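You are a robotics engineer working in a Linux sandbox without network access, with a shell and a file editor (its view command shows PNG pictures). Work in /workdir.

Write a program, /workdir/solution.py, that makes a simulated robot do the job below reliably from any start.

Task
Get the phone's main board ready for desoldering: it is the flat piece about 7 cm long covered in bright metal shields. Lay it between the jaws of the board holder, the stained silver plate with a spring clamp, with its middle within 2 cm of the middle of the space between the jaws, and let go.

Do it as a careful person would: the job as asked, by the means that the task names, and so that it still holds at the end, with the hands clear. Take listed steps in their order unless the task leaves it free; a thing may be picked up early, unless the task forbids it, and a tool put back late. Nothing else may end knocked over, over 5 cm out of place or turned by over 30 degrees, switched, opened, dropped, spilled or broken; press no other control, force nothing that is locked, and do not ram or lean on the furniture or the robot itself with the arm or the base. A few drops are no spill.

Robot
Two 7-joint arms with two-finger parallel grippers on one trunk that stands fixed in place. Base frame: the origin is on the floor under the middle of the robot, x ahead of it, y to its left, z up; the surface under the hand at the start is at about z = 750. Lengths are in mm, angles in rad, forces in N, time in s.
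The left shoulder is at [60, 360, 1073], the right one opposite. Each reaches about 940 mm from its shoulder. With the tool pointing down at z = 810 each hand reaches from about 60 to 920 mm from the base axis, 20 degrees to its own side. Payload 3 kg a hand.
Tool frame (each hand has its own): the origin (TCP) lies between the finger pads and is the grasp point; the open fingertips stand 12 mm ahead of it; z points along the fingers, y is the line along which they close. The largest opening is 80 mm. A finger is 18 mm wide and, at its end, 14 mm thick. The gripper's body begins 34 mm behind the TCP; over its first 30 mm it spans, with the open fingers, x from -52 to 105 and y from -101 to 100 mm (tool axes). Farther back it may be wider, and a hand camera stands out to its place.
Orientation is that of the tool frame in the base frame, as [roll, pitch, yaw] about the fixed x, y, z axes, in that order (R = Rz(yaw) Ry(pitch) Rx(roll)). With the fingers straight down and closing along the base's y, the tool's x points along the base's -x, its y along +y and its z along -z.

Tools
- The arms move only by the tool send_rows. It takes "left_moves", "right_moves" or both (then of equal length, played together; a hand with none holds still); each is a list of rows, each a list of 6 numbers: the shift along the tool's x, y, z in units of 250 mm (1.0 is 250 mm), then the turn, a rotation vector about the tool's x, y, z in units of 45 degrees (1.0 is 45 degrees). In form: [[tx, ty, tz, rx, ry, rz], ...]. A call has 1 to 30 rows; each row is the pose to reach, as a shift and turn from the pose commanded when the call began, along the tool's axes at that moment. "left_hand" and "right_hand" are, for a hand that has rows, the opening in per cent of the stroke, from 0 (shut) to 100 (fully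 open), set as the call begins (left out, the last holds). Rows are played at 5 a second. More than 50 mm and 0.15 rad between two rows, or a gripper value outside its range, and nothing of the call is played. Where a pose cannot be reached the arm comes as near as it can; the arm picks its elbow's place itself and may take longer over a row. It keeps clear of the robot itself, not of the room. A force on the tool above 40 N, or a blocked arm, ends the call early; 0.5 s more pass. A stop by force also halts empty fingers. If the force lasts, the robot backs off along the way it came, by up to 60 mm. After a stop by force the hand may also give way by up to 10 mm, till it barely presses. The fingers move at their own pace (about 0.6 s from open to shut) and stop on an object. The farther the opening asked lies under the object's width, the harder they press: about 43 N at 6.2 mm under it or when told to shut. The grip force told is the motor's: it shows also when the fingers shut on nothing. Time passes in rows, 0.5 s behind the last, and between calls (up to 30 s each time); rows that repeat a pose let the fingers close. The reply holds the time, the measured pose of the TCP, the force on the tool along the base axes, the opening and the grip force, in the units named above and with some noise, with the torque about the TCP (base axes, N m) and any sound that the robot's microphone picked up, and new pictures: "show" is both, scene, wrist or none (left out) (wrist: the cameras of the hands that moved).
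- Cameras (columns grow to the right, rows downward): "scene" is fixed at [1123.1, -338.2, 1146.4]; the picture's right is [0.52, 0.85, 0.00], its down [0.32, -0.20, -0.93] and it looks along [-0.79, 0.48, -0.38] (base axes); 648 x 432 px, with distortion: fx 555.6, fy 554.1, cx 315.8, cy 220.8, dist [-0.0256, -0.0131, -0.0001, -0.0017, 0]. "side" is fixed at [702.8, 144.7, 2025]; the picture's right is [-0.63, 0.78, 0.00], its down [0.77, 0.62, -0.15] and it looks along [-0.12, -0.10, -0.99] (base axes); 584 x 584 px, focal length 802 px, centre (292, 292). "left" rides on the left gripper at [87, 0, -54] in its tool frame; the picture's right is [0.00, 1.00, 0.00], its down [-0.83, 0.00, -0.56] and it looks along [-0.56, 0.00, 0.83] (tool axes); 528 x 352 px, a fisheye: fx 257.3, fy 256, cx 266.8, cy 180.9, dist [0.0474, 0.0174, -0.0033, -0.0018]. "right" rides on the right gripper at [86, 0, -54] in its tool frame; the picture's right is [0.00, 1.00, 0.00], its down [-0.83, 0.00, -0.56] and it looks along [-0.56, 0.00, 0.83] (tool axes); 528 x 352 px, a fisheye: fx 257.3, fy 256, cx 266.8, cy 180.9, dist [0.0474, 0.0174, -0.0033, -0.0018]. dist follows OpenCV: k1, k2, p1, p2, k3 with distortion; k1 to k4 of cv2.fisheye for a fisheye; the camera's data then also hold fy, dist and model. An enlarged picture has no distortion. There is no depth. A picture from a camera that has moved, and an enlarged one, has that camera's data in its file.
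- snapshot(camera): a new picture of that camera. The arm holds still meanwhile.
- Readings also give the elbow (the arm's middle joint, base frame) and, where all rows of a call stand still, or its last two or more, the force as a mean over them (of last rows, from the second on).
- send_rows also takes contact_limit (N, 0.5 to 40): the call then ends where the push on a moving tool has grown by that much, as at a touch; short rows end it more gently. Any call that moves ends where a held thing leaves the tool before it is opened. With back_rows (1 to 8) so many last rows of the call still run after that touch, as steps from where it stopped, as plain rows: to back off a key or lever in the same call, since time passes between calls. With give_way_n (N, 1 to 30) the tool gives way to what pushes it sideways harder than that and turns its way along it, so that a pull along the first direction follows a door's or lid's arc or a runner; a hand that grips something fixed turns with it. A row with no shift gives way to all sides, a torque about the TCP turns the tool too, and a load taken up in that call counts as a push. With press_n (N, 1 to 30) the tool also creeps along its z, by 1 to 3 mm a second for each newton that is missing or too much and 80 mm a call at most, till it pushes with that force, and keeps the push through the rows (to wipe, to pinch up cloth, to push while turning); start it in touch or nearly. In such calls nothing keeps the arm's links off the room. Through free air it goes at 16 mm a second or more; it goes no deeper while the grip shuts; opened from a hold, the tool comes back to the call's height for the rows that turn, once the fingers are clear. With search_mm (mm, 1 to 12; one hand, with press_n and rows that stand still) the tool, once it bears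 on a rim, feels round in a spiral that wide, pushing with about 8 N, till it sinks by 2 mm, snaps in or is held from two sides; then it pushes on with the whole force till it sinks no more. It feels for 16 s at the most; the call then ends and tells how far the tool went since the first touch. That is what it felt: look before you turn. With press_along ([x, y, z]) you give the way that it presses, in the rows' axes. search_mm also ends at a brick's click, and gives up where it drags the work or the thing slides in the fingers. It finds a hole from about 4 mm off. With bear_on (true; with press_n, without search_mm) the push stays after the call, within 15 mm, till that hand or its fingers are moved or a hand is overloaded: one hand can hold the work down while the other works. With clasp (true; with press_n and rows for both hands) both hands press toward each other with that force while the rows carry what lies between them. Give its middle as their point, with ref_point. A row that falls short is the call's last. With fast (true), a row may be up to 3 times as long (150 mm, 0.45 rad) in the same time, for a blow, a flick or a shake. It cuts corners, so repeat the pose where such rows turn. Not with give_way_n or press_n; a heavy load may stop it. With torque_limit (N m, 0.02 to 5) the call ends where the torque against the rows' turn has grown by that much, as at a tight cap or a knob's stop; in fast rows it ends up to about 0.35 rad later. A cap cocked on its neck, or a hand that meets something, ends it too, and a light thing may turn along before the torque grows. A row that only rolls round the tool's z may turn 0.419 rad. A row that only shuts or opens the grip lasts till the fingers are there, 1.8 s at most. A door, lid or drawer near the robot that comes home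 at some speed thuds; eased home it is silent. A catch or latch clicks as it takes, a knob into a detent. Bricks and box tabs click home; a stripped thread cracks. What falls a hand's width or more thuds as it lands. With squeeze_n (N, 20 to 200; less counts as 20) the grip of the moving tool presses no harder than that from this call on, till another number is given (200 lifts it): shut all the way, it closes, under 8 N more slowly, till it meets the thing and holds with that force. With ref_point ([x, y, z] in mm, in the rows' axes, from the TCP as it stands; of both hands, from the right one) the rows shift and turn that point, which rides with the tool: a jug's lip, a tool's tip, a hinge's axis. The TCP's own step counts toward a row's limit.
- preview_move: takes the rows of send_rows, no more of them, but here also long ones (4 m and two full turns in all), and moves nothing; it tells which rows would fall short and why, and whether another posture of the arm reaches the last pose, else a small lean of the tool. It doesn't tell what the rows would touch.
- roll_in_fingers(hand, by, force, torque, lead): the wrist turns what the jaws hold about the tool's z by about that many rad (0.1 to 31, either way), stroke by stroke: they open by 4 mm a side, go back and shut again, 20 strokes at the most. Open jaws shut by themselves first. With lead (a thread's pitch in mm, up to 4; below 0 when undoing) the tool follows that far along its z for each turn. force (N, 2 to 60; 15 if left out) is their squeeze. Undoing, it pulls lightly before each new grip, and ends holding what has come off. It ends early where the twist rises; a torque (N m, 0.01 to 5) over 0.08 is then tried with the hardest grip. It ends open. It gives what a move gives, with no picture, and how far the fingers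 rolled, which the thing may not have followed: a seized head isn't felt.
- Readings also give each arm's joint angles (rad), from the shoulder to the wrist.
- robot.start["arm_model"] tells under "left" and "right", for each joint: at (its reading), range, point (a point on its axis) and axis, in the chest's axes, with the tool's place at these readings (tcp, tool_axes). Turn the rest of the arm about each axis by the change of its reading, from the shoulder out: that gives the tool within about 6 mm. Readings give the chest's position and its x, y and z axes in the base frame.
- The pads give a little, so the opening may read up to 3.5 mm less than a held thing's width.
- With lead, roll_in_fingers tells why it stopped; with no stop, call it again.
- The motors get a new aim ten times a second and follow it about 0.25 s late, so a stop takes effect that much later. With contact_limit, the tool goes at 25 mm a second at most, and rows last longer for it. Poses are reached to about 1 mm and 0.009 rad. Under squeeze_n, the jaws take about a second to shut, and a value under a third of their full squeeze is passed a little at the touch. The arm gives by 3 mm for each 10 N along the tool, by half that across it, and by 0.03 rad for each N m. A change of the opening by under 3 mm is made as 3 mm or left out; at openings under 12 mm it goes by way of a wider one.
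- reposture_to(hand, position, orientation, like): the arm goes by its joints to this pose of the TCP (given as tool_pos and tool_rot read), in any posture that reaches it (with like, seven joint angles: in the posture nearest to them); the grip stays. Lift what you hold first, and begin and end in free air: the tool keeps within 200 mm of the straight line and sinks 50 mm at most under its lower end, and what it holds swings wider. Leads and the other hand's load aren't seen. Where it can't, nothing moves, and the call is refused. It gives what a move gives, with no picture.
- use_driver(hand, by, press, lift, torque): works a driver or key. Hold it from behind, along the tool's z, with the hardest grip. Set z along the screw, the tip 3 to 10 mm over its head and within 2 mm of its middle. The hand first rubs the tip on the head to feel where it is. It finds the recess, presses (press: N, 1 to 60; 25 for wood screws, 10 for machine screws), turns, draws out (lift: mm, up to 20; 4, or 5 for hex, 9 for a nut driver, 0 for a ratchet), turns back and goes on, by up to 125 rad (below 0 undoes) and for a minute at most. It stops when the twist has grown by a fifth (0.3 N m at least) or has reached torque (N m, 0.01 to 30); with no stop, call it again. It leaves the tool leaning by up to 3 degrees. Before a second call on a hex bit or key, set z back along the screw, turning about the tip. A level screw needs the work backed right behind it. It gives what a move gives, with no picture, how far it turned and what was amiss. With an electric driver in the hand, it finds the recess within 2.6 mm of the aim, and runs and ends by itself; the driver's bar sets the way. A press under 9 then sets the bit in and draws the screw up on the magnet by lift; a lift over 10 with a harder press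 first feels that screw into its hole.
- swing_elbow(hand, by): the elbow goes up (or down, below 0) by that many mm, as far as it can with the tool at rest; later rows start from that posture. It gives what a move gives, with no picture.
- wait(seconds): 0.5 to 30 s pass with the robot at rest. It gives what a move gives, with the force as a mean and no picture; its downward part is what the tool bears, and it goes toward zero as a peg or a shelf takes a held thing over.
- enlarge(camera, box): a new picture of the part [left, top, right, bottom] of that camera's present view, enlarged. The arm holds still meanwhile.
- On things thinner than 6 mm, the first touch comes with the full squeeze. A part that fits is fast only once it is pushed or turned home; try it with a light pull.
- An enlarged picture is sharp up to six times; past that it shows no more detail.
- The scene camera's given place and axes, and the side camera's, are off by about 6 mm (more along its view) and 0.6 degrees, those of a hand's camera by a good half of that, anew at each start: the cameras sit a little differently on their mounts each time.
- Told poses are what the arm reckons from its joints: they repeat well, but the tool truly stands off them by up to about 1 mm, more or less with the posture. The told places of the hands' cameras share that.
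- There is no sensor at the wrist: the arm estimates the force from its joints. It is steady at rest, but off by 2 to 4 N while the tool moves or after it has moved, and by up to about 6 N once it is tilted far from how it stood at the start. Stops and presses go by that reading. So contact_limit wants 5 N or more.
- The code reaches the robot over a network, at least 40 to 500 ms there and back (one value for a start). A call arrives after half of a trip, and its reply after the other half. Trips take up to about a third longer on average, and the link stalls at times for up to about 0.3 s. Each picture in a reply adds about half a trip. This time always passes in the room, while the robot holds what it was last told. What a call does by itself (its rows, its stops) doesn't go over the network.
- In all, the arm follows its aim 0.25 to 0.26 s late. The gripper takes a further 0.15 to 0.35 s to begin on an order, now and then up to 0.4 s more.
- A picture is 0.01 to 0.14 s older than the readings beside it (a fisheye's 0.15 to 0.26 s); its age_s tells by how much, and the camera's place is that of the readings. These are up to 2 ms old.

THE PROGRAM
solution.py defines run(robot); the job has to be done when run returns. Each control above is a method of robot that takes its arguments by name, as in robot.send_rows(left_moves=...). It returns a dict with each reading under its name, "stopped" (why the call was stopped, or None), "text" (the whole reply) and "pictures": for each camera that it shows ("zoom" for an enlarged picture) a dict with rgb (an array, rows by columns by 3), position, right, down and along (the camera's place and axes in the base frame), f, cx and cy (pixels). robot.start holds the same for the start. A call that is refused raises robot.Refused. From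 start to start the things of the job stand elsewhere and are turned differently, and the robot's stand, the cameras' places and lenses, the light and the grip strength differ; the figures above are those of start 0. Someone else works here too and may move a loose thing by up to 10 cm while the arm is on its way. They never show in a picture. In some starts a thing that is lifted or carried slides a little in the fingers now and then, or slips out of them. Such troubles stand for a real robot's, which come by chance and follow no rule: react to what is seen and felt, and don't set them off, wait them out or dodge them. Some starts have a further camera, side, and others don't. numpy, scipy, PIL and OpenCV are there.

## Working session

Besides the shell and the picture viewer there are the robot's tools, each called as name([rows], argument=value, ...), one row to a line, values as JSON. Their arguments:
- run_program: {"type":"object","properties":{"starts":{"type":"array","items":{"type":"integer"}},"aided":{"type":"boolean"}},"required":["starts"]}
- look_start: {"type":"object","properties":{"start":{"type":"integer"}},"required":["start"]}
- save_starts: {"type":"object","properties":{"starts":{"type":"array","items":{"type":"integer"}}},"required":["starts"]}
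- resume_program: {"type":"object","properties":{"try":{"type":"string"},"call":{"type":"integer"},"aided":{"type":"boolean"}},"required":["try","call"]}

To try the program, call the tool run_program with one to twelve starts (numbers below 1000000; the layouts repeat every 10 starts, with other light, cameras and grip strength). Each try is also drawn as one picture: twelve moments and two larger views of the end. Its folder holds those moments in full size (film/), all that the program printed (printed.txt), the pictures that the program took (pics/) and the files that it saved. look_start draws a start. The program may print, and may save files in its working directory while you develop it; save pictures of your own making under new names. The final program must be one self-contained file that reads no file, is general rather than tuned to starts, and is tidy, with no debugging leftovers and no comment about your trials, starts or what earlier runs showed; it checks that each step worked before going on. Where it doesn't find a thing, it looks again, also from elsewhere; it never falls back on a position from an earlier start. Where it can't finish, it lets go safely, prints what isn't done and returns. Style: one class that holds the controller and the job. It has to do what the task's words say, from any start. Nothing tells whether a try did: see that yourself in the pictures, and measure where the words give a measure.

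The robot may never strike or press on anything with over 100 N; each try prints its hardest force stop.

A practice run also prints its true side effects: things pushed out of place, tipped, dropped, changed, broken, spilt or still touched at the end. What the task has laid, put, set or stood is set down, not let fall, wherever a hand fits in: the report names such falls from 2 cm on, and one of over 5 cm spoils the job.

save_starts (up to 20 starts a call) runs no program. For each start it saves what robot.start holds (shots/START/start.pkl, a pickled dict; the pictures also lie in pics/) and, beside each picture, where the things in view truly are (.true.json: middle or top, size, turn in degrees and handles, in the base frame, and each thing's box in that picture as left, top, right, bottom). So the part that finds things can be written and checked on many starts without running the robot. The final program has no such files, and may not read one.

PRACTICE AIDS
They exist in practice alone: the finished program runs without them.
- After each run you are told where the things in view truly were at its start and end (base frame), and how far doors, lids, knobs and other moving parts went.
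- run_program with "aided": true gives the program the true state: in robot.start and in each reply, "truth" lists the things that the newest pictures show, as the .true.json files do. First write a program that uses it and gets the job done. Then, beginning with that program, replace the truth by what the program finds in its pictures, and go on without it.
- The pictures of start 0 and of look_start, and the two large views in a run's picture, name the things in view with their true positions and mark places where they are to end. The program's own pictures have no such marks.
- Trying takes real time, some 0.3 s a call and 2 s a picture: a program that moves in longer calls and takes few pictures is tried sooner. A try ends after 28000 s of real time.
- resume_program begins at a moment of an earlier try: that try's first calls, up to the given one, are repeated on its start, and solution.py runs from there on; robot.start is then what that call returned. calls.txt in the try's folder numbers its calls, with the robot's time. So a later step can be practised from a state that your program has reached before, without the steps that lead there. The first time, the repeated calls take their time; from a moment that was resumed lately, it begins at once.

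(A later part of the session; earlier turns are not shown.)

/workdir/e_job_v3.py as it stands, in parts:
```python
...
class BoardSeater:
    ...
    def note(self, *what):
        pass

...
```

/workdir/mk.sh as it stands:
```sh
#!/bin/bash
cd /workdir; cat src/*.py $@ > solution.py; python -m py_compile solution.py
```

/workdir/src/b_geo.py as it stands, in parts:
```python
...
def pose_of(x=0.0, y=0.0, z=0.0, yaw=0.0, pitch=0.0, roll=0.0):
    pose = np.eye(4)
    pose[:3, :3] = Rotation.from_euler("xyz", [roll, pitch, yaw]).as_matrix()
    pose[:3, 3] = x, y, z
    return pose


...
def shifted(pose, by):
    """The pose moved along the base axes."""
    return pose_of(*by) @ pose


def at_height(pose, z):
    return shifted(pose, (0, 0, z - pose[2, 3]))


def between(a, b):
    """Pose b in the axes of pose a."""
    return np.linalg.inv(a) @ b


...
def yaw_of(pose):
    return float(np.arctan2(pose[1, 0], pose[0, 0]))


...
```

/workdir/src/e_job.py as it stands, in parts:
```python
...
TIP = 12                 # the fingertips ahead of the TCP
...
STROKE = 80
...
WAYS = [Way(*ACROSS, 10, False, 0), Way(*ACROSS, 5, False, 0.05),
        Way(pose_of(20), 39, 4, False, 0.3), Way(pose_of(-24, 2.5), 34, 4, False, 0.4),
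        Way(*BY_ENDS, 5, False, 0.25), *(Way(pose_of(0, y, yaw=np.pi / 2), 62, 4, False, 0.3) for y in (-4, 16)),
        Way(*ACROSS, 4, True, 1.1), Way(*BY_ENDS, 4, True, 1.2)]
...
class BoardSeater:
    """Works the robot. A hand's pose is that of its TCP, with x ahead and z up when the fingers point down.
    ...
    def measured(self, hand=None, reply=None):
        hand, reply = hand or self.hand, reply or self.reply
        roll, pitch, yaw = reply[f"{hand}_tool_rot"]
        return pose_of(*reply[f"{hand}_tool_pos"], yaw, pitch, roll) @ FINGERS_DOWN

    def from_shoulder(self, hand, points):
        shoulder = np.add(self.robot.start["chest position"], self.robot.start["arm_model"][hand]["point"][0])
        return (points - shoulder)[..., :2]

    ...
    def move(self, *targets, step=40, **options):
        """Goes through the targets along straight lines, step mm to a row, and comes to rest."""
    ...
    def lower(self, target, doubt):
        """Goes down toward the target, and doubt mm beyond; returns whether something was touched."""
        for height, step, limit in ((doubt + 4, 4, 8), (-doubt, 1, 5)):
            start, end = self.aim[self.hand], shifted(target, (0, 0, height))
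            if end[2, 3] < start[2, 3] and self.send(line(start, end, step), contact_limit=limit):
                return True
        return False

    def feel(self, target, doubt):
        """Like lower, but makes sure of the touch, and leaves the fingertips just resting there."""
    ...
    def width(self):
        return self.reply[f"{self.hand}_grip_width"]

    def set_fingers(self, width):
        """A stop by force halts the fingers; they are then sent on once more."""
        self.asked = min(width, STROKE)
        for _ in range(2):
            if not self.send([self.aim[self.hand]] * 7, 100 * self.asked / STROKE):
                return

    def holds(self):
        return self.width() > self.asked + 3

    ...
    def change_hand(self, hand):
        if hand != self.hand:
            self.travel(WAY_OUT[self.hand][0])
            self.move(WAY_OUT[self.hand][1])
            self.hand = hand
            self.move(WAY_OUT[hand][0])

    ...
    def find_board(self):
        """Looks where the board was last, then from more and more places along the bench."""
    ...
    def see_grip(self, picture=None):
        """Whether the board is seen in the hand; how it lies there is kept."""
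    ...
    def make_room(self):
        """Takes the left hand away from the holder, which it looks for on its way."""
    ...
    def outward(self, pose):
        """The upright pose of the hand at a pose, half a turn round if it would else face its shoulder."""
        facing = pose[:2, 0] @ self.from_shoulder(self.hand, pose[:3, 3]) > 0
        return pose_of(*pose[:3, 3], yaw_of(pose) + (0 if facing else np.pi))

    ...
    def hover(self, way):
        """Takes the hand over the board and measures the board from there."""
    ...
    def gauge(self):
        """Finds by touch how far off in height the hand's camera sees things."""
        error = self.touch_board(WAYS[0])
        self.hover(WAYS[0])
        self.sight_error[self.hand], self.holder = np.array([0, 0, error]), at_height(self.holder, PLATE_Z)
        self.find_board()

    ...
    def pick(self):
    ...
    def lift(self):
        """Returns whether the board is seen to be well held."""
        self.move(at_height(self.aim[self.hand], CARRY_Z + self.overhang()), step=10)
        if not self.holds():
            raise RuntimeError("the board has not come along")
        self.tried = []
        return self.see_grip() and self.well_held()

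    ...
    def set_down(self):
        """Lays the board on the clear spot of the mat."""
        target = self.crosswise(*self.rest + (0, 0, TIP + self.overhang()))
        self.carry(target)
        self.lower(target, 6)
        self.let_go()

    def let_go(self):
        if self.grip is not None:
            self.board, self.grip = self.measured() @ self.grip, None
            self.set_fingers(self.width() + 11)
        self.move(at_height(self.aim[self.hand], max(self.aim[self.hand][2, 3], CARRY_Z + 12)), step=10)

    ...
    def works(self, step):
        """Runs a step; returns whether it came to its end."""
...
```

```bash
cd /workdir && cat > x14.py <<'EOF'


def _close(s, way, press, bias):
    middle = s.board @ way.place
    upright = shifted(s.outward(middle), (0, 0, TIP - abs(middle[2, 1]) * way.width / 2))
    target = upright @ pose_of(roll=bias * upright[:3, 1] @ s.board[:3, 1])
    s.move(shifted(target, (0, 0, 35)), opening=100 * (way.width + 2 * way.room) / STROKE, step=10)
    s.feel(target, 3)
    z0 = s.measured()[2, 3]
    if press: s.move(shifted(s.aim[s.hand], (0, 0, -press)))
    z1 = s.measured()[2, 3]; f1 = s.reply[s.hand + '_wrist_force'][2]
    s.taken, s.grip = s.measured(), between(s.measured(), s.board)
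    s.set_fingers(way.width + 3)
    s.set_fingers(way.width - 7)
    if not s.holds(): s.set_fingers(s.asked - 14)
    z2 = s.measured()[2, 3]; w = s.width()
    s.move(shifted(s.aim[s.hand], (0, 0, 12)), step=6)
    s.see_grip()
    r = Rotation.from_matrix(s.grip[:3, :3]).as_euler('xyz', degrees=True)
    s.note('TRY', press, bias, 'z', z0, z1, z2, 'f', f1, 'w', w, 'gz', s.grip[2, 3], 'r', r[0], 'tabs', np.sign(s.grip[0, 0]))


def run(robot):
    s = BoardSeater(robot)
    s.make_room(); s.hand = 'right'; s.find_board()
    s.pick(); s.lift(); s.set_down()
    s.change_hand('left'); s.hover(WAYS[0]); s.gauge()
    for i in range(3):
        for press, bias in ((0, 0.012), (0, 0), (2, 0.012), (2, 0), (3.5, 0.012), (3.5, 0)):
            def one():
                s.hover(WAYS[0])
                _close(s, WAYS[0], press, bias)
                x, y = s.from_shoulder(s.hand, s.rest)
                yaw = yaw_of(s.aim[s.hand])
                if (press, bias) == (3.5, 0): yaw = np.arctan2(y, x) + 1.9
                t = pose_of(*s.rest + (0, 0, TIP), yaw)
                s.move(at_height(t, s.aim[s.hand][2, 3]), step=10)
                s.lower(t, 4); s.let_go()
            if not s.works(one): s.works(s.recover)
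EOF
./mk.sh dev.py x14.py
```

```text
(no output)
```

run_program(starts=[42,41,24], aided=true)

```text
start 42: the program crashed; ended at 16 s after 12 calls; force stops 0; side effects: none; picture: runs/037_start42/film.png
truly, at the start (base frame, mm): phone main board middle [607.0, -195.0, 754.0], turned -90.0 degrees; holder jaws top [543.0, 265.0, 772.0], turned -64.0 degrees; ring light thumbscrew middle [538.0, 407.0, 971.0], turned to -0.0 degrees (shut 0.0, open 360.0); zoom knob middle [522.0, 427.0, 997.0], turned to 0.0 degrees (shut 0.0, open 270.0); microscope head middle [562.0, 450.0, 1048.0], slid to -0.0 (shut -20.0, open 20.0); focus knob middle [661.0, 374.0, 965.0], turned to -0.2 degrees (shut -300.0, open 300.0); soldering iron middle [471.0, 305.0, 764.0], turned 180.0 degrees; holder jaw middle [569.0, 278.0, 771.0], slid to -3.0 (shut -3.0, open 8.0); board holder middle [560.0, 273.0, 769.0], turned -64.0 degrees; solder wick spool middle [511.0, 355.0, 764.0], turned -90.0 degrees; solder paste jar middle [566.0, 370.0, 775.0], turned 10.0 degrees; black screwdriver middle [644.0, 284.0, 768.0], turned -174.0 degrees; stencil case middle [512.0, -50.0, 754.0], turned -90.0 degrees; glue tube cap middle [666.0, 276.0, 776.0], turned 174.0 degrees; plastic pry pick middle [545.0, -50.0, 753.0], turned -90.0 degrees; green chip middle [608.0, 394.0, 761.0], turned -94.0 degrees
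truly, at the end (base frame, mm): phone main board middle [603.0, -113.0, 754.0], turned -55.0 degrees; holder jaws top [543.0, 265.0, 772.0], turned -64.0 degrees; marker pen middle [703.0, -78.0, 757.0], turned -1.0 degrees; steel dipping dish middle [705.0, -310.0, 764.0], turned -90.0 degrees; plastic pry pick middle [545.0, -50.0, 753.0], turned -90.0 degrees; opened phone middle [629.0, -32.0, 757.0], turned -91.0 degrees; phone battery middle [617.0, -30.0, 760.0], turned -91.0 degrees; stencil case middle [512.0, -50.0, 754.0], turned -90.0 degrees; marker pen cap middle [703.0, -28.0, 757.0], turned -1.0 degrees; purple screwdriver middle [721.0, -47.0, 757.0], turned 2.0 degrees; tweezers arm middle [727.0, -39.0, 757.0], turned to -0.0 degrees (shut 0.0, open 3.0); tweezers middle [727.0, -32.0, 754.0], turned -177.0 degrees; iron stand middle [785.0, -85.0, 772.0], turned -90.0 degrees; earpiece speaker middle [554.0, -2.0, 754.0], turned -89.0 degrees; vibration motor middle [681.0, 7.0, 754.0], turned -90.0 degrees; flux syringe cap middle [529.0, 10.0, 762.0], turned 118.0 degrees
truly, parts that move: ring light thumbscrew turns from 0 (shut) to 360 (open) degrees: -0 at the start, -0 to -0 on the way, -0 at the end; zoom knob turns from 0 (shut) to 270 (open) degrees: 0 at the start, 0 to 0 on the way, 0 at the end; microscope head slides from -20 (shut) to 20 (open) mm: -0 at the start, -0 to -0 on the way, -0 at the end; focus knob turns from -300 (shut) to 300 (open) degrees: -0.2 at the start, -0.2 to -0.2 on the way, -0.2 at the end; holder jaw slides from -3 (shut) to 8 (open) mm: -3 at the start, -3 to -3 on the way, -3 at the end; plate temperature dial turns from 0 (shut) to 270 (open) degrees: 0 at the start, 0 to 0 on the way, 0 at the end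; copper wick root turns from -60 (shut) to 60 (open) degrees: 2.2 at the start, 2.2 to 2.2 on the way, 2.2 at the end; copper wick middle turns from -60 (shut) to 60 (open) degrees: 0.2 at the start, 0.2 to 0.2 on the way, 0.2 at the end
Traceback (most recent call last):
  File "solution.py", line 1081, in run
    s.pick(); s.lift(); s.set_down()
    ~~~~~~^^
  File "solution.py", line 775, in pick
    self.hover(WAYS[0])
    ~~~~~~~~~~^^^^^^^^^
  File "solution.py", line 676, in hover
    raise RuntimeError("the board has moved")
RuntimeError: the board has moved

start 41: the program ran to its end; ended at 577 s after 342 calls; force stops 4, the hardest at 40 N; side effects: none; picture: runs/037_start41/film.png
truly, at the start (base frame, mm): phone main board middle [588.0, -278.0, 754.0], turned -90.0 degrees; holder jaws top [543.0, 165.0, 772.0], turned -64.0 degrees; focus knob middle [661.0, 274.0, 965.0], turned to -0.2 degrees (shut -300.0, open 300.0); ring light thumbscrew middle [538.0, 307.0, 971.0], turned to -0.0 degrees (shut 0.0, open 360.0); microscope head middle [562.0, 350.0, 1048.0], slid to -0.0 (shut -20.0, open 20.0); zoom knob middle [522.0, 327.0, 997.0], turned to 0.0 degrees (shut 0.0, open 270.0); ring light switch middle [630.0, 388.0, 1023.0], turned to 44.0 degrees (shut 0.0, open 44.0); glue tube cap middle [666.0, 176.0, 776.0], turned 174.0 degrees; holder jaw middle [569.0, 178.0, 771.0], slid to -3.0 (shut -3.0, open 8.0); plastic pry pick middle [545.0, -150.0, 753.0], turned -90.0 degrees; black screwdriver middle [644.0, 184.0, 768.0], turned -174.0 degrees; stencil case middle [512.0, -150.0, 754.0], turned -90.0 degrees; glue tube middle [672.0, 235.0, 772.0], turned 174.0 degrees; board holder middle [560.0, 173.0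, 769.0], turned -64.0 degrees; alcohol bottle cap middle [697.0, -38.0, 868.0], turned -138.0 degrees; phone battery middle [617.0, -130.0, 760.0], turned -91.0 degrees
truly, at the end (base frame, mm): phone main board middle [538.0, -257.0, 754.0], turned -76.0 degrees; holder jaws top [543.0, 165.0, 772.0], turned -64.0 degrees; plastic pry pick middle [545.0, -150.0, 753.0], turned -90.0 degrees; stencil case middle [512.0, -150.0, 754.0], turned -90.0 degrees; phone battery middle [617.0, -130.0, 760.0], turned -91.0 degrees; opened phone middle [628.0, -132.0, 757.0], turned -91.0 degrees; earpiece speaker middle [554.0, -102.0, 754.0], turned -89.0 degrees; flux syringe cap middle [529.0, -90.0, 762.0], turned 118.0 degrees; marker pen middle [703.0, -178.0, 757.0], turned -1.0 degrees; flux syringe middle [562.0, -72.0, 762.0], turned 118.0 degrees; grey screwdriver middle [528.0, -57.0, 761.0], turned 125.0 degrees; marker pen cap middle [703.0, -128.0, 757.0], turned -1.0 degrees; flex cable middle [633.0, -61.0, 755.0], turned -90.0 degrees; vibration motor middle [681.0, -93.0, 754.0], turned -90.0 degrees; purple screwdriver middle [721.0, -147.0, 757.0], turned 2.0 degrees; tweezers arm middle [727.0, -139.0, 757.0], turned to -0.0 degrees (shut 0.0, open 3.0)
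truly, parts that move: focus knob turns from -300 (shut) to 300 (open) degrees: -0.2 at the start, -0.2 to -0.2 on the way, -0.2 at the end; ring light thumbscrew turns from 0 (shut) to 360 (open) degrees: -0 at the start, -0 to -0 on the way, -0 at the end; microscope head slides from -20 (shut) to 20 (open) mm: -0 at the start, -0 to -0 on the way, -0 at the end; zoom knob turns from 0 (shut) to 270 (open) degrees: 0 at the start, 0 to 0 on the way, 0 at the end; ring light switch turns from 0 (shut) to 44 (open) degrees: 44 at the start, 44 to 44 on the way, 44 at the end; holder jaw slides from -3 (shut) to 8 (open) mm: -3 at the start, -3 to -3 on the way, -3 at the end; tweezers arm turns from 0 (shut) to 3 (open) degrees: -0 at the start, -0 to -0 on the way, -0 at the end; copper wick root turns from -60 (shut) to 60 (open) degrees: 2.2 at the start, 2.2 to 2.2 on the way, 2.2 at the end

start 24: the program ran to its end; ended at 591 s after 340 calls; force stops 5, the hardest at 40 N; side effects: none; picture: runs/037_start24/film.png
truly, at the start (base frame, mm): phone main board middle [581.0, -258.0, 754.0], turned -90.0 degrees; holder jaws top [543.0, 215.0, 772.0], turned -64.0 degrees; ring light thumbscrew middle [538.0, 357.0, 971.0], turned to -0.0 degrees (shut 0.0, open 360.0); zoom knob middle [522.0, 377.0, 997.0], turned to 0.0 degrees (shut 0.0, open 270.0); microscope head middle [562.0, 400.0, 1048.0], slid to -0.0 (shut -20.0, open 20.0); focus knob middle [661.0, 324.0, 965.0], turned to -0.2 degrees (shut -300.0, open 300.0); marker pen middle [703.0, -128.0, 757.0], turned -1.0 degrees; phone battery middle [617.0, -80.0, 760.0], turned -91.0 degrees; opened phone middle [629.0, -82.0, 757.0], turned -91.0 degrees; plastic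 pry pick middle [545.0, -100.0, 753.0], turned -90.0 degrees; alcohol bottle cap middle [697.0, 12.0, 868.0], turned -138.0 degrees; stencil case middle [512.0, -100.0, 754.0], turned -90.0 degrees; marker pen cap middle [703.0, -78.0, 757.0], turned -1.0 degrees; steel dipping dish middle [705.0, -360.0, 764.0], turned -90.0 degrees; purple screwdriver middle [721.0, -97.0, 757.0], turned 2.0 degrees; tweezers arm middle [727.0, -89.0, 757.0], turned to -0.0 degrees (shut 0.0, open 3.0)
truly, at the end (base frame, mm): phone main board middle [573.0, -197.0, 754.0], turned 152.0 degrees; holder jaws top [543.0, 215.0, 772.0], turned -64.0 degrees; plastic pry pick middle [545.0, -100.0, 753.0], turned -90.0 degrees; stencil case middle [512.0, -100.0, 754.0], turned -90.0 degrees; phone battery middle [617.0, -80.0, 760.0], turned -91.0 degrees; opened phone middle [629.0, -82.0, 757.0], turned -91.0 degrees; marker pen middle [703.0, -128.0, 757.0], turned -1.0 degrees; earpiece speaker middle [554.0, -52.0, 754.0], turned -89.0 degrees; flux syringe cap middle [529.0, -40.0, 762.0], turned 118.0 degrees; flux syringe middle [562.0, -22.0, 762.0], turned 118.0 degrees; marker pen cap middle [703.0, -78.0, 757.0], turned -1.0 degrees; purple screwdriver middle [721.0, -97.0, 757.0], turned 2.0 degrees; grey screwdriver middle [528.0, -7.0, 761.0], turned 125.0 degrees; vibration motor middle [681.0, -43.0, 754.0], turned -90.0 degrees; tweezers arm middle [727.0, -89.0, 757.0], turned to -0.0 degrees (shut 0.0, open 3.0); tweezers middle [727.0, -82.0, 754.0], turned -177.0 degrees
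truly, parts that move: ring light thumbscrew turns from 0 (shut) to 360 (open) degrees: -0 at the start, -0 to -0 on the way, -0 at the end; zoom knob turns from 0 (shut) to 270 (open) degrees: 0 at the start, 0 to 0 on the way, 0 at the end; microscope head slides from -20 (shut) to 20 (open) mm: -0 at the start, -0 to -0 on the way, -0 at the end; focus knob turns from -300 (shut) to 300 (open) degrees: -0.2 at the start, -0.2 to -0.2 on the way, -0.2 at the end; tweezers arm turns from 0 (shut) to 3 (open) degrees: -0 at the start, -0 to -0 on the way, -0 at the end; holder jaw slides from -3 (shut) to 8 (open) mm: -3 at the start, -3 to -3 on the way, -3 at the end; copper wick end turns from -60 (shut) to 60 (open) degrees: 0 at the start, 0 to 0 on the way, 0 at the end; copper wick root turns from -60 (shut) to 60 (open) degrees: 2.2 at the start, 2.2 to 2.2 on the way, 2.2 at the end
```

```bash
cd /workdir && for s in 41 24; do grep -E "TRY|FAIL one|40 N|its limit" runs/037_start$s/notes.txt | cut -c1-210; echo; done
```

```text
97.6 l TRY 0 0.01 z 765.60 765.60 765.60 f 1.70 w 38.30 gz -12.51 r -1.25 tabs 1.00 
115.6 l STOP stopped in row 11 (left hand): the force on the tool changed by as much as was asked; the commanded pose now lies on the row's line, as far along as the tool got [535.3 -250.7 765.5 y-40.4 p0.0 r0.
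124.2 l TRY 0 0 z 765.50 765.50 765.80 f 0.40 w 38.30 gz -13.28 r 0.20 tabs 1.00 
130.5 l STOP stopped in row 1 (left hand): the force on the tool passed its limit at 40 N (the readings are from after the stop); the commanded pose is now the measured one [537.2 -249.7 765.6 y-40.5 p0.1 r0.0]
142.7 l STOP stopped in row 8 (left hand): the force on the tool changed by as much as was asked; the commanded pose now lies on the row's line, as far along as the tool got [536.0 -250.5 766.2 y-39.5 p-0.2 r0.
154.4 l TRY 2 0.01 z 766.00 765.80 766.60 f 5.40 w 24.80 gz -13.96 r 0.00 tabs 1.00 
176.3 l STOP stopped in row 1 (left hand): the force on the tool passed its limit at 40 N (the readings are from after the stop); the commanded pose is now the measured one [532.0 -256.4 765.8 y-39.3 p0.1 r-0.0
182.2 l TRY 2 0 z 765.70 765.70 765.70 f 4.90 w 38.30 gz -12.88 r -0.60 tabs 1.00 
200.0 l STOP stopped in row 10 (left hand): the force on the tool changed by as much as was asked; the commanded pose now lies on the row's line, as far along as the tool got [535.9 -250.7 765.8 y-38.5 p-0.1 r0
209.1 l TRY 3.50 0.01 z 766.20 765.90 766.00 f 6.70 w 38.30 gz -12.84 r 0.62 tabs 1.00 
226.7 l STOP stopped in row 11 (left hand): the force on the tool changed by as much as was asked; the commanded pose now lies on the row's line, as far along as the tool got [536.2 -251.2 765.5 y-38.0 p-0.2 r0
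231.2 l STOP stopped in row 1 (left hand): the force on the tool passed its limit at 40 N (the readings are from after the stop); the commanded pose is now the measured one [536.2 -252.2 765.5 y-38.0 p0.0 r0.2]
237.3 l TRY 3.50 0 z 765.50 765.40 765.60 f 7.20 w 38.30 gz -12.60 r -1.36 tabs 1.00 
263.5 l STOP stopped in row 9 (left hand): the force on the tool changed by as much as was asked; the commanded pose now lies on the row's line, as far along as the tool got [532.6 -253.6 766.0 y-122.3 p0.0 r-0
271.9 l TRY 0 0.01 z 765.90 765.90 765.90 f 2.80 w 38.30 gz -13.36 r 0.02 tabs -1.00 
290.2 l STOP stopped in row 11 (left hand): the force on the tool changed by as much as was asked; the commanded pose now lies on the row's line, as far along as the tool got [536.4 -248.5 765.5 y-121.3 p0.3 r0
297.9 l STOP stopped in row 3 (left hand): the held thing left the tool; the commanded pose is now the measured one [536.2 -248.2 777.4 y-121.4 p-0.1 r-0.1] [-0.8, -1.4, 0.8] 30.40 None 
297.9 l FAIL one stopped in row 3 (left hand): the held thing left the tool;  
310.7 l STOP stopped in row 10 (left hand): the force on the tool changed by as much as was asked; the commanded pose now lies on the row's line, as far along as the tool got [542.2 -251.2 765.9 y-120.3 p0.2 r-
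320.0 l TRY 2 0.01 z 765.90 765.60 765.50 f 5.30 w 38.30 gz -11.62 r -0.50 tabs -1.00 
337.7 l STOP stopped in row 10 (left hand): the force on the tool changed by as much as was asked; the commanded pose now lies on the row's line, as far along as the tool got [536.4 -248.8 765.7 y-117.6 p-0.3 r
342.2 l STOP stopped in row 1 (left hand): the force on the tool passed its limit at 40 N (the readings are from after the stop); the commanded pose is now the measured one [536.8 -248.6 765.6 y-117.5 p-0.1 r0.
348.1 l TRY 2 0 z 765.50 765.50 765.60 f 5.20 w 38.30 gz -12.80 r 0.97 tabs -1.00 
365.9 l STOP stopped in row 9 (left hand): the force on the tool changed by as much as was asked; the commanded pose now lies on the row's line, as far along as the tool got [534.7 -249.6 766.0 y-116.3 p0.1 r-0
375.4 l TRY 3.50 0.01 z 766.00 765.60 765.50 f 7.70 w 38.30 gz -12.05 r 0.12 tabs -1.00 
393.5 l STOP stopped in row 10 (left hand): the force on the tool changed by as much as was asked; the commanded pose now lies on the row's line, as far along as the tool got [535.8 -249.9 765.5 y-116.1 p-0.1 r
403.2 l TRY 3.50 0 z 765.50 765.50 765.50 f 6.60 w 38.30 gz -11.82 r -1.23 tabs -1.00 
431.2 l STOP stopped in row 11 (left hand): the force on the tool changed by as much as was asked; the commanded pose now lies on the row's line, as far along as the tool got [531.6 -252.7 765.8 y-121.4 p-0.1 r
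442.3 l TRY 0 0.01 z 765.90 765.90 766.80 f 1.00 w 24.80 gz -13.97 r 0.25 tabs 1.00 
467.7 l STOP stopped in row 4 (left hand): the held thing left the tool; the commanded pose is now the measured one [529.8 -245.9 777.7 y-120.5 p0.2 r0.0] [-0.9, -0.3, 1.5] 30.40 None 
467.7 l FAIL one stopped in row 4 (left hand): the held thing left the tool;  
480.2 l STOP stopped in row 11 (left hand): the force on the tool changed by as much as was asked; the commanded pose now lies on the row's line, as far along as the tool got [518.7 -244.9 766.0 y-120.0 p-0.1 r
489.8 l TRY 2 0.01 z 766.00 765.90 765.70 f 4.60 w 38.30 gz -12.96 r 0.43 tabs 1.00 
491.2 l STOP stopped in row 4 (left hand): the held thing left the tool; the commanded pose is now the measured one [536.2 -250.7 775.9 y-120.1 p-0.2 r0.2] [-0.9, 0.6, -0.9] 30.40 None 
491.2 l FAIL one stopped in row 4 (left hand): the held thing left the tool;  
503.9 l STOP stopped in row 10 (left hand): the force on the tool changed by as much as was asked; the commanded pose now lies on the row's line, as far along as the tool got [525.2 -248.6 765.5 y-119.1 p0.0 r-
513.5 l TRY 2 0 z 765.50 765.40 765.50 f 5.10 w 38.30 gz -12.70 r -0.66 tabs 1.00 
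530.9 l STOP stopped in row 9 (left hand): the force on the tool changed by as much as was asked; the commanded pose now lies on the row's line, as far along as the tool got [535.1 -249.3 766.0 y-119.1 p0.2 r0.
540.6 l TRY 3.50 0.01 z 766.00 765.70 765.70 f 5.90 w 38.60 gz -12.53 r -0.19 tabs 1.00 
558.3 l STOP stopped in row 10 (left hand): the force on the tool changed by as much as was asked; the commanded pose now lies on the row's line, as far along as the tool got [535.3 -248.9 765.4 y-118.2 p0.0 r0
567.7 l TRY 3.50 0 z 765.40 765.40 765.40 f 8.00 w 38.30 gz -12.58 r -0.69 tabs 1.00 
572.8 l STOP stopped in row 22 (left hand): the held thing left the tool; the commanded pose is now the measured one [536.9 -250.4 773.9 y23.3 p0.0 r-0.1] [0.7, 1.1, 1.2] 30.40 None 
572.8 l FAIL one stopped in row 22 (left hand): the held thing left the tool; 

98.7 l FAIL one stopped in row 4 (left hand): the held thing left the tool;  
120.3 l TRY 0 0 z 765.50 765.50 765.70 f 2.60 w 38.40 gz -12.86 r 0.97 tabs 1.00 
124.6 l STOP stopped in row 5 (left hand): the held thing left the tool; the commanded pose is now the measured one [572.8 -198.0 768.7 y-39.8 p-0.1 r-0.2] [1.6, -0.1, 2.2] 30.40 None 
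147.2 l FAIL one stopped in row 4 (left hand): the held thing left the tool;  
165.5 l STOP stopped in row 1 (left hand): the force on the tool passed its limit at 40 N (the readings are from after the stop); the commanded pose is now the measured one [571.4 -204.1 765.7 y-39.5 p0.0 r0.2]
171.6 l TRY 2 0 z 765.50 765.40 765.80 f 5.80 w 38.40 gz -12.58 r 0.43 tabs 1.00 
177.2 l STOP stopped in row 11 (left hand): the force on the tool changed by as much as was asked; the commanded pose now lies on the row's line, as far along as the tool got [572.4 -198.5 765.3 y-39.7 p0.0 r-0
200.3 l TRY 3.50 0.01 z 765.80 765.60 765.70 f 6.30 w 38.40 gz -12.36 r 1.20 tabs 1.00 
205.8 l STOP stopped in row 11 (left hand): the force on the tool changed by as much as was asked; the commanded pose now lies on the row's line, as far along as the tool got [572.5 -197.7 765.6 y-39.1 p0.2 r0.
229.5 l FAIL one stopped in row 5 (left hand): the held thing left the tool;  
251.2 l TRY 0 0.01 z 765.80 765.80 765.80 f 2.50 w 38.40 gz -12.48 r 1.04 tabs 1.00 
257.1 l STOP stopped in row 13 (left hand): the force on the tool changed by as much as was asked; the commanded pose now lies on the row's line, as far along as the tool got [572.2 -197.7 765.4 y-38.3 p-0.1 r0
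278.7 l TRY 0 0 z 765.50 765.50 765.60 f 0.50 w 38.40 gz -12.57 r 1.72 tabs 1.00 
284.5 l STOP stopped in row 12 (left hand): the force on the tool changed by as much as was asked; the commanded pose now lies on the row's line, as far along as the tool got [572.5 -198.1 765.3 y-37.6 p-0.1 r-
301.8 l STOP stopped in row 1 (left hand): the force on the tool passed its limit at 40 N (the readings are from after the stop); the commanded pose is now the measured one [572.4 -197.9 765.5 y-37.1 p0.0 r-0.1
307.9 l TRY 2 0.01 z 766.10 765.70 765.50 f 4.60 w 38.40 gz -12.44 r 0.10 tabs 1.00 
313.5 l STOP stopped in row 11 (left hand): the force on the tool changed by as much as was asked; the commanded pose now lies on the row's line, as far along as the tool got [572.7 -198.6 765.5 y-37.1 p0.0 r-0
336.4 l TRY 2 0 z 765.70 765.50 765.50 f 5.70 w 38.40 gz -12.97 r 0.43 tabs 1.00 
341.7 l STOP stopped in row 11 (left hand): the force on the tool changed by as much as was asked; the commanded pose now lies on the row's line, as far along as the tool got [572.7 -198.3 765.3 y-36.9 p-0.0 r0
365.1 l TRY 3.50 0.01 z 765.70 765.50 765.60 f 7.80 w 38.40 gz -12.41 r 0.19 tabs 1.00 
370.5 l STOP stopped in row 11 (left hand): the force on the tool changed by as much as was asked; the commanded pose now lies on the row's line, as far along as the tool got [572.6 -198.3 765.6 y-36.5 p-0.1 r0
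388.4 l STOP stopped in row 1 (left hand): the force on the tool passed its limit at 40 N (the readings are from after the stop); the commanded pose is now the measured one [572.3 -198.1 765.7 y-35.9 p0.1 r-0.1
394.9 l TRY 3.50 0 z 765.50 765.50 765.70 f 6.80 w 38.40 gz -12.26 r 0.54 tabs 1.00 
403.5 l STOP stopped in row 12 (left hand): the force on the tool changed by as much as was asked; the commanded pose now lies on the row's line, as far along as the tool got [573.5 -198.2 765.5 y61.3 p-0.2 r-0
430.6 l TRY 0 0.01 z 765.90 765.90 765.90 f 3.10 w 38.40 gz -12.50 r -1.32 tabs -1.00 
436.6 l STOP stopped in row 13 (left hand): the force on the tool changed by as much as was asked; the commanded pose now lies on the row's line, as far along as the tool got [572.8 -198.0 765.4 y-118.8 p0.1 r0
458.3 l TRY 0 0 z 765.50 765.50 765.70 f 3.70 w 38.40 gz -12.65 r -1.56 tabs -1.00 
464.3 l STOP stopped in row 13 (left hand): the force on the tool changed by as much as was asked; the commanded pose now lies on the row's line, as far along as the tool got [572.7 -198.3 765.6 y-118.3 p-0.3 r
487.0 l TRY 2 0.01 z 765.80 765.60 765.60 f 5.80 w 38.40 gz -12.06 r -0.64 tabs -1.00 
492.8 l STOP stopped in row 13 (left hand): the force on the tool changed by as much as was asked; the commanded pose now lies on the row's line, as far along as the tool got [571.9 -198.0 765.6 y-118.0 p0.3 r-
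516.4 l TRY 2 0 z 765.30 765.30 765.30 f 3.60 w 38.40 gz -13.31 r -0.23 tabs -1.00 
522.1 l STOP stopped in row 13 (left hand): the force on the tool changed by as much as was asked; the commanded pose now lies on the row's line, as far along as the tool got [572.3 -198.0 765.5 y-117.2 p-0.1 r
540.1 l STOP stopped in row 1 (left hand): the force on the tool passed its limit at 40 N (the readings are from after the stop); the commanded pose is now the measured one [574.2 -199.2 765.8 y-116.2 p0.3 r0.2
546.4 l TRY 3.50 0.01 z 765.80 765.50 765.80 f 6.10 w 38.40 gz -12.86 r -0.14 tabs -1.00 
552.3 l STOP stopped in row 13 (left hand): the force on the tool changed by as much as was asked; the commanded pose now lies on the row's line, as far along as the tool got [572.4 -198.0 765.5 y-116.2 p-0.3 r
570.2 l STOP stopped in row 1 (left hand): the force on the tool passed its limit at 40 N (the readings are from after the stop); the commanded pose is now the measured one [575.2 -198.3 766.3 y-115.3 p-0.3 r-0
576.3 l TRY 3.50 0 z 765.40 765.30 765.60 f 6.60 w 38.40 gz -11.94 r -0.85 tabs -1.00 
587.0 l STOP stopped in row 11 (left hand): the force on the tool changed by as much as was asked; the commanded pose now lies on the row's line, as far along as the tool got [571.8 -198.9 765.4 y61.5 p-0.3 r-0
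```

```bash
cd /workdir && cat > x14.py <<'EOF'


def _close(s, way, press, bias, under):
    middle = s.board @ way.place
    upright = shifted(s.outward(middle), (0, 0, TIP - abs(middle[2, 1]) * way.width / 2))
    target = upright @ pose_of(roll=bias * upright[:3, 1] @ s.board[:3, 1])
    s.move(shifted(target, (0, 0, 35)), opening=100 * (way.width + 2 * way.room) / STROKE, step=10)
    s.feel(target, 3)
    z0 = s.measured()[2, 3]
    s.taken, s.grip = s.measured(), between(s.measured(), s.board)
    s.set_fingers(way.width + 3)
    if press: s.move(shifted(s.aim[s.hand], (0, 0, -press)))
    z1 = s.measured()[2, 3]; f1 = s.reply[s.hand + '_wrist_force'][2]; r1 = np.degrees(s.measured()[2, 1])
    s.set_fingers(way.width - under)
    if not s.holds(): s.set_fingers(s.asked - 14)
    z2 = s.measured()[2, 3]; w = s.width(); gf = s.reply[s.hand + '_grasp_force']
    s.note('TRY', press, bias, under, 'z', z0, z1, z2, 'f', f1, 'roll', r1, 'w', w, gf, 'tabs', np.sign(s.grip[0, 0]))
    s.move(shifted(s.aim[s.hand], (0, 0, 14 + press)), step=6)
    s.see_grip()
    r = Rotation.from_matrix(s.grip[:3, :3]).as_euler('xyz', degrees=True)
    s.note('GOT', s.grip[2, 3], 'r', r[0])
    if w > 36: s.sight_error[s.hand][1] += s.grip[1, 3]


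def run(robot):
    s = BoardSeater(robot)
    s.make_room(); s.hand = 'right'
    def first():
        s.find_board(); s.pick(); s.lift(); s.set_down()
    while not s.works(first): s.works(s.recover)
    s.change_hand('left'); s.hover(WAYS[0]); s.gauge()
    for i in range(4):
        for k, v in enumerate(((0, 0.012, 7), (3.5, 0, 7), (3.5, 0, 4.5), (6, 0, 7))):
            def one():
                s.hover(WAYS[0])
                _close(s, WAYS[0], *v)
                x, y = s.from_shoulder(s.hand, s.rest)
                yaw = yaw_of(s.aim[s.hand])
                if k == 3: yaw = np.arctan2(y, x) + 1.9
                t = pose_of(*s.rest + (0, 0, TIP), yaw)
                s.move(at_height(t, s.aim[s.hand][2, 3]), step=10)
                s.lower(t, 4); s.let_go()
            if not s.works(one): s.works(s.recover)
EOF
./mk.sh dev.py x14.py
cat > t.sh <<'EOF'
#!/bin/bash
grep -E "TRY|GOT|FAIL one|its limit" /workdir/runs/$1/notes.txt | sed -E 's/^[0-9.]+ [lr] //; s/FAIL one.*row ([0-9]+).*left the tool.*/LOST\1/; s/STOP.*limit at ([0-9]+).*/(LIMIT)/; s/([0-9]\.[0-9])0/\1/g' | awk '/^TRY/{printf "\n"} {printf "%s ", $0} END{print ""}' | sed -E 's/ +/ /g' | cut -c1-170 | sort -k2,4 -s
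EOF
chmod +x t.sh
```

```text
(no output)
```

run_program(starts=[42,41,24], aided=true)

```text
start 42: the program ran to its end; ended at 403 s after 223 calls; force stops 0; side effects: none; picture: runs/038_start42/film.png
truly, at the start (base frame, mm): phone main board middle [607.0, -195.0, 754.0], turned -90.0 degrees; holder jaws top [543.0, 265.0, 772.0], turned -64.0 degrees; ring light thumbscrew middle [538.0, 407.0, 971.0], turned to -0.0 degrees (shut 0.0, open 360.0); zoom knob middle [522.0, 427.0, 997.0], turned to 0.0 degrees (shut 0.0, open 270.0); microscope head middle [562.0, 450.0, 1048.0], slid to -0.0 (shut -20.0, open 20.0); focus knob middle [661.0, 374.0, 965.0], turned to -0.2 degrees (shut -300.0, open 300.0); soldering iron middle [471.0, 305.0, 764.0], turned 180.0 degrees; holder jaw middle [569.0, 278.0, 771.0], slid to -3.0 (shut -3.0, open 8.0); board holder middle [560.0, 273.0, 769.0], turned -64.0 degrees; solder wick spool middle [511.0, 355.0, 764.0], turned -90.0 degrees; solder paste jar middle [566.0, 370.0, 775.0], turned 10.0 degrees; black screwdriver middle [644.0, 284.0, 768.0], turned -174.0 degrees; stencil case middle [512.0, -50.0, 754.0], turned -90.0 degrees; glue tube cap middle [666.0, 276.0, 776.0], turned 174.0 degrees; plastic pry pick middle [545.0, -50.0, 753.0], turned -90.0 degrees; green chip middle [608.0, 394.0, 761.0], turned -94.0 degrees
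truly, at the end (base frame, mm): phone main board middle [600.0, -155.0, 754.0], turned -154.0 degrees; holder jaws top [543.0, 265.0, 772.0], turned -64.0 degrees; plastic pry pick middle [545.0, -50.0, 753.0], turned -90.0 degrees; marker pen middle [703.0, -78.0, 757.0], turned -1.0 degrees; opened phone middle [629.0, -32.0, 757.0], turned -91.0 degrees; phone battery middle [617.0, -30.0, 760.0], turned -91.0 degrees; stencil case middle [512.0, -50.0, 754.0], turned -90.0 degrees; earpiece speaker middle [554.0, -2.0, 754.0], turned -89.0 degrees; marker pen cap middle [703.0, -28.0, 757.0], turned -1.0 degrees; purple screwdriver middle [721.0, -47.0, 757.0], turned 2.0 degrees; tweezers arm middle [727.0, -39.0, 757.0], turned to -0.0 degrees (shut 0.0, open 3.0); tweezers middle [727.0, -32.0, 754.0], turned -177.0 degrees; flux syringe cap middle [529.0, 10.0, 762.0], turned 118.0 degrees; steel dipping dish middle [705.0, -310.0, 764.0], turned -90.0 degrees; vibration motor middle [681.0, 7.0, 754.0], turned -90.0 degrees; flux syringe middle [562.0, 28.0, 762.0], turned 118.0 degrees
truly, parts that move: ring light thumbscrew turns from 0 (shut) to 360 (open) degrees: -0 at the start, -0 to -0 on the way, -0 at the end; zoom knob turns from 0 (shut) to 270 (open) degrees: 0 at the start, 0 to 0 on the way, 0 at the end; microscope head slides from -20 (shut) to 20 (open) mm: -0 at the start, -0 to -0 on the way, -0 at the end; focus knob turns from -300 (shut) to 300 (open) degrees: -0.2 at the start, -0.2 to -0.2 on the way, -0.2 at the end; holder jaw slides from -3 (shut) to 8 (open) mm: -3 at the start, -3 to -3 on the way, -3 at the end; plate temperature dial turns from 0 (shut) to 270 (open) degrees: 0 at the start, 0 to 0 on the way, 0 at the end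; copper wick root turns from -60 (shut) to 60 (open) degrees: 2.2 at the start, 2.2 to 2.2 on the way, 2.2 at the end; copper wick middle turns from -60 (shut) to 60 (open) degrees: 0.2 at the start, 0.2 to 0.2 on the way, 0.2 at the end

start 41: the program ran to its end; ended at 566 s after 333 calls; force stops 2, the hardest at 40 N; side effects: none; picture: runs/038_start41/film.png
truly, at the start (base frame, mm): phone main board middle [588.0, -278.0, 754.0], turned -90.0 degrees; holder jaws top [543.0, 165.0, 772.0], turned -64.0 degrees; focus knob middle [661.0, 274.0, 965.0], turned to -0.2 degrees (shut -300.0, open 300.0); ring light thumbscrew middle [538.0, 307.0, 971.0], turned to -0.0 degrees (shut 0.0, open 360.0); microscope head middle [562.0, 350.0, 1048.0], slid to -0.0 (shut -20.0, open 20.0); zoom knob middle [522.0, 327.0, 997.0], turned to 0.0 degrees (shut 0.0, open 270.0); ring light switch middle [630.0, 388.0, 1023.0], turned to 44.0 degrees (shut 0.0, open 44.0); glue tube cap middle [666.0, 176.0, 776.0], turned 174.0 degrees; holder jaw middle [569.0, 178.0, 771.0], slid to -3.0 (shut -3.0, open 8.0); plastic pry pick middle [545.0, -150.0, 753.0], turned -90.0 degrees; black screwdriver middle [644.0, 184.0, 768.0], turned -174.0 degrees; stencil case middle [512.0, -150.0, 754.0], turned -90.0 degrees; glue tube middle [672.0, 235.0, 772.0], turned 174.0 degrees; board holder middle [560.0, 173.0, 769.0], turned -64.0 degrees; alcohol bottle cap middle [697.0, -38.0, 868.0], turned -138.0 degrees; phone battery middle [617.0, -130.0, 760.0], turned -91.0 degrees
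truly, at the end (base frame, mm): phone main board middle [534.0, -255.0, 754.0], turned -33.0 degrees; holder jaws top [543.0, 165.0, 772.0], turned -64.0 degrees; plastic pry pick middle [545.0, -150.0, 753.0], turned -90.0 degrees; stencil case middle [512.0, -150.0, 754.0], turned -90.0 degrees; phone battery middle [617.0, -130.0, 760.0], turned -91.0 degrees; opened phone middle [628.0, -132.0, 757.0], turned -91.0 degrees; earpiece speaker middle [554.0, -102.0, 754.0], turned -89.0 degrees; flux syringe cap middle [529.0, -90.0, 762.0], turned 118.0 degrees; marker pen middle [703.0, -178.0, 757.0], turned -1.0 degrees; flux syringe middle [562.0, -72.0, 762.0], turned 118.0 degrees; grey screwdriver middle [528.0, -57.0, 761.0], turned 125.0 degrees; marker pen cap middle [703.0, -128.0, 757.0], turned -1.0 degrees; flex cable middle [633.0, -61.0, 755.0], turned -90.0 degrees; vibration motor middle [681.0, -93.0, 754.0], turned -90.0 degrees; purple screwdriver middle [721.0, -147.0, 757.0], turned 2.0 degrees; tweezers arm middle [727.0, -139.0, 757.0], turned to -0.0 degrees (shut 0.0, open 3.0)
truly, parts that move: focus knob turns from -300 (shut) to 300 (open) degrees: -0.2 at the start, -0.2 to -0.2 on the way, -0.2 at the end; ring light thumbscrew turns from 0 (shut) to 360 (open) degrees: -0 at the start, -0 to -0 on the way, -0 at the end; microscope head slides from -20 (shut) to 20 (open) mm: -0 at the start, -0 to -0 on the way, -0 at the end; zoom knob turns from 0 (shut) to 270 (open) degrees: 0 at the start, 0 to 0 on the way, 0 at the end; ring light switch turns from 0 (shut) to 44 (open) degrees: 44 at the start, 44 to 44 on the way, 44 at the end; holder jaw slides from -3 (shut) to 8 (open) mm: -3 at the start, -3 to -3 on the way, -3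 at the end; tweezers arm turns from 0 (shut) to 3 (open) degrees: -0 at the start, -0 to -0 on the way, -0 at the end; copper wick root turns from -60 (shut) to 60 (open) degrees: 2.2 at the start, 2.2 to 2.2 on the way, 2.2 at the end

start 24: the program ran to its end; ended at 541 s after 303 calls; force stops 2, the hardest at 40 N; side effects: none; picture: runs/038_start24/film.png
truly, at the start (base frame, mm): phone main board middle [581.0, -258.0, 754.0], turned -90.0 degrees; holder jaws top [543.0, 215.0, 772.0], turned -64.0 degrees; ring light thumbscrew middle [538.0, 357.0, 971.0], turned to -0.0 degrees (shut 0.0, open 360.0); zoom knob middle [522.0, 377.0, 997.0], turned to 0.0 degrees (shut 0.0, open 270.0); microscope head middle [562.0, 400.0, 1048.0], slid to -0.0 (shut -20.0, open 20.0); focus knob middle [661.0, 324.0, 965.0], turned to -0.2 degrees (shut -300.0, open 300.0); marker pen middle [703.0, -128.0, 757.0], turned -1.0 degrees; phone battery middle [617.0, -80.0, 760.0], turned -91.0 degrees; opened phone middle [629.0, -82.0, 757.0], turned -91.0 degrees; plastic pry pick middle [545.0, -100.0, 753.0], turned -90.0 degrees; alcohol bottle cap middle [697.0, 12.0, 868.0], turned -138.0 degrees; stencil case middle [512.0, -100.0, 754.0], turned -90.0 degrees; marker pen cap middle [703.0, -78.0, 757.0], turned -1.0 degrees; steel dipping dish middle [705.0, -360.0, 764.0], turned -90.0 degrees; purple screwdriver middle [721.0, -97.0, 757.0], turned 2.0 degrees; tweezers arm middle [727.0, -89.0, 757.0], turned to -0.0 degrees (shut 0.0, open 3.0)
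truly, at the end (base frame, mm): phone main board middle [570.0, -202.0, 754.0], turned -28.0 degrees; holder jaws top [543.0, 215.0, 772.0], turned -64.0 degrees; plastic pry pick middle [545.0, -100.0, 753.0], turned -90.0 degrees; stencil case middle [512.0, -100.0, 754.0], turned -90.0 degrees; phone battery middle [617.0, -80.0, 760.0], turned -91.0 degrees; opened phone middle [629.0, -82.0, 757.0], turned -91.0 degrees; marker pen middle [703.0, -128.0, 757.0], turned -1.0 degrees; earpiece speaker middle [554.0, -52.0, 754.0], turned -89.0 degrees; flux syringe cap middle [529.0, -40.0, 762.0], turned 118.0 degrees; flux syringe middle [562.0, -22.0, 762.0], turned 118.0 degrees; marker pen cap middle [703.0, -78.0, 757.0], turned -1.0 degrees; purple screwdriver middle [721.0, -97.0, 757.0], turned 2.0 degrees; grey screwdriver middle [528.0, -7.0, 761.0], turned 125.0 degrees; vibration motor middle [681.0, -43.0, 754.0], turned -90.0 degrees; tweezers arm middle [727.0, -89.0, 757.0], turned to -0.0 degrees (shut 0.0, open 3.0); tweezers middle [727.0, -82.0, 754.0], turned -177.0 degrees
truly, parts that move: ring light thumbscrew turns from 0 (shut) to 360 (open) degrees: -0 at the start, -0 to -0 on the way, -0 at the end; zoom knob turns from 0 (shut) to 270 (open) degrees: 0 at the start, 0 to 0 on the way, 0 at the end; microscope head slides from -20 (shut) to 20 (open) mm: -0 at the start, -0 to -0 on the way, -0 at the end; focus knob turns from -300 (shut) to 300 (open) degrees: -0.2 at the start, -0.2 to -0.2 on the way, -0.2 at the end; tweezers arm turns from 0 (shut) to 3 (open) degrees: -0 at the start, -0 to -0 on the way, -0 at the end; holder jaw slides from -3 (shut) to 8 (open) mm: -3 at the start, -3 to -3 on the way, -3 at the end; copper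 wick end turns from -60 (shut) to 60 (open) degrees: 0 at the start, 0 to 0 on the way, 0 at the end; copper wick root turns from -60 (shut) to 60 (open) degrees: 2.2 at the start, 2.2 to 2.2 on the way, 2.2 at the end
```

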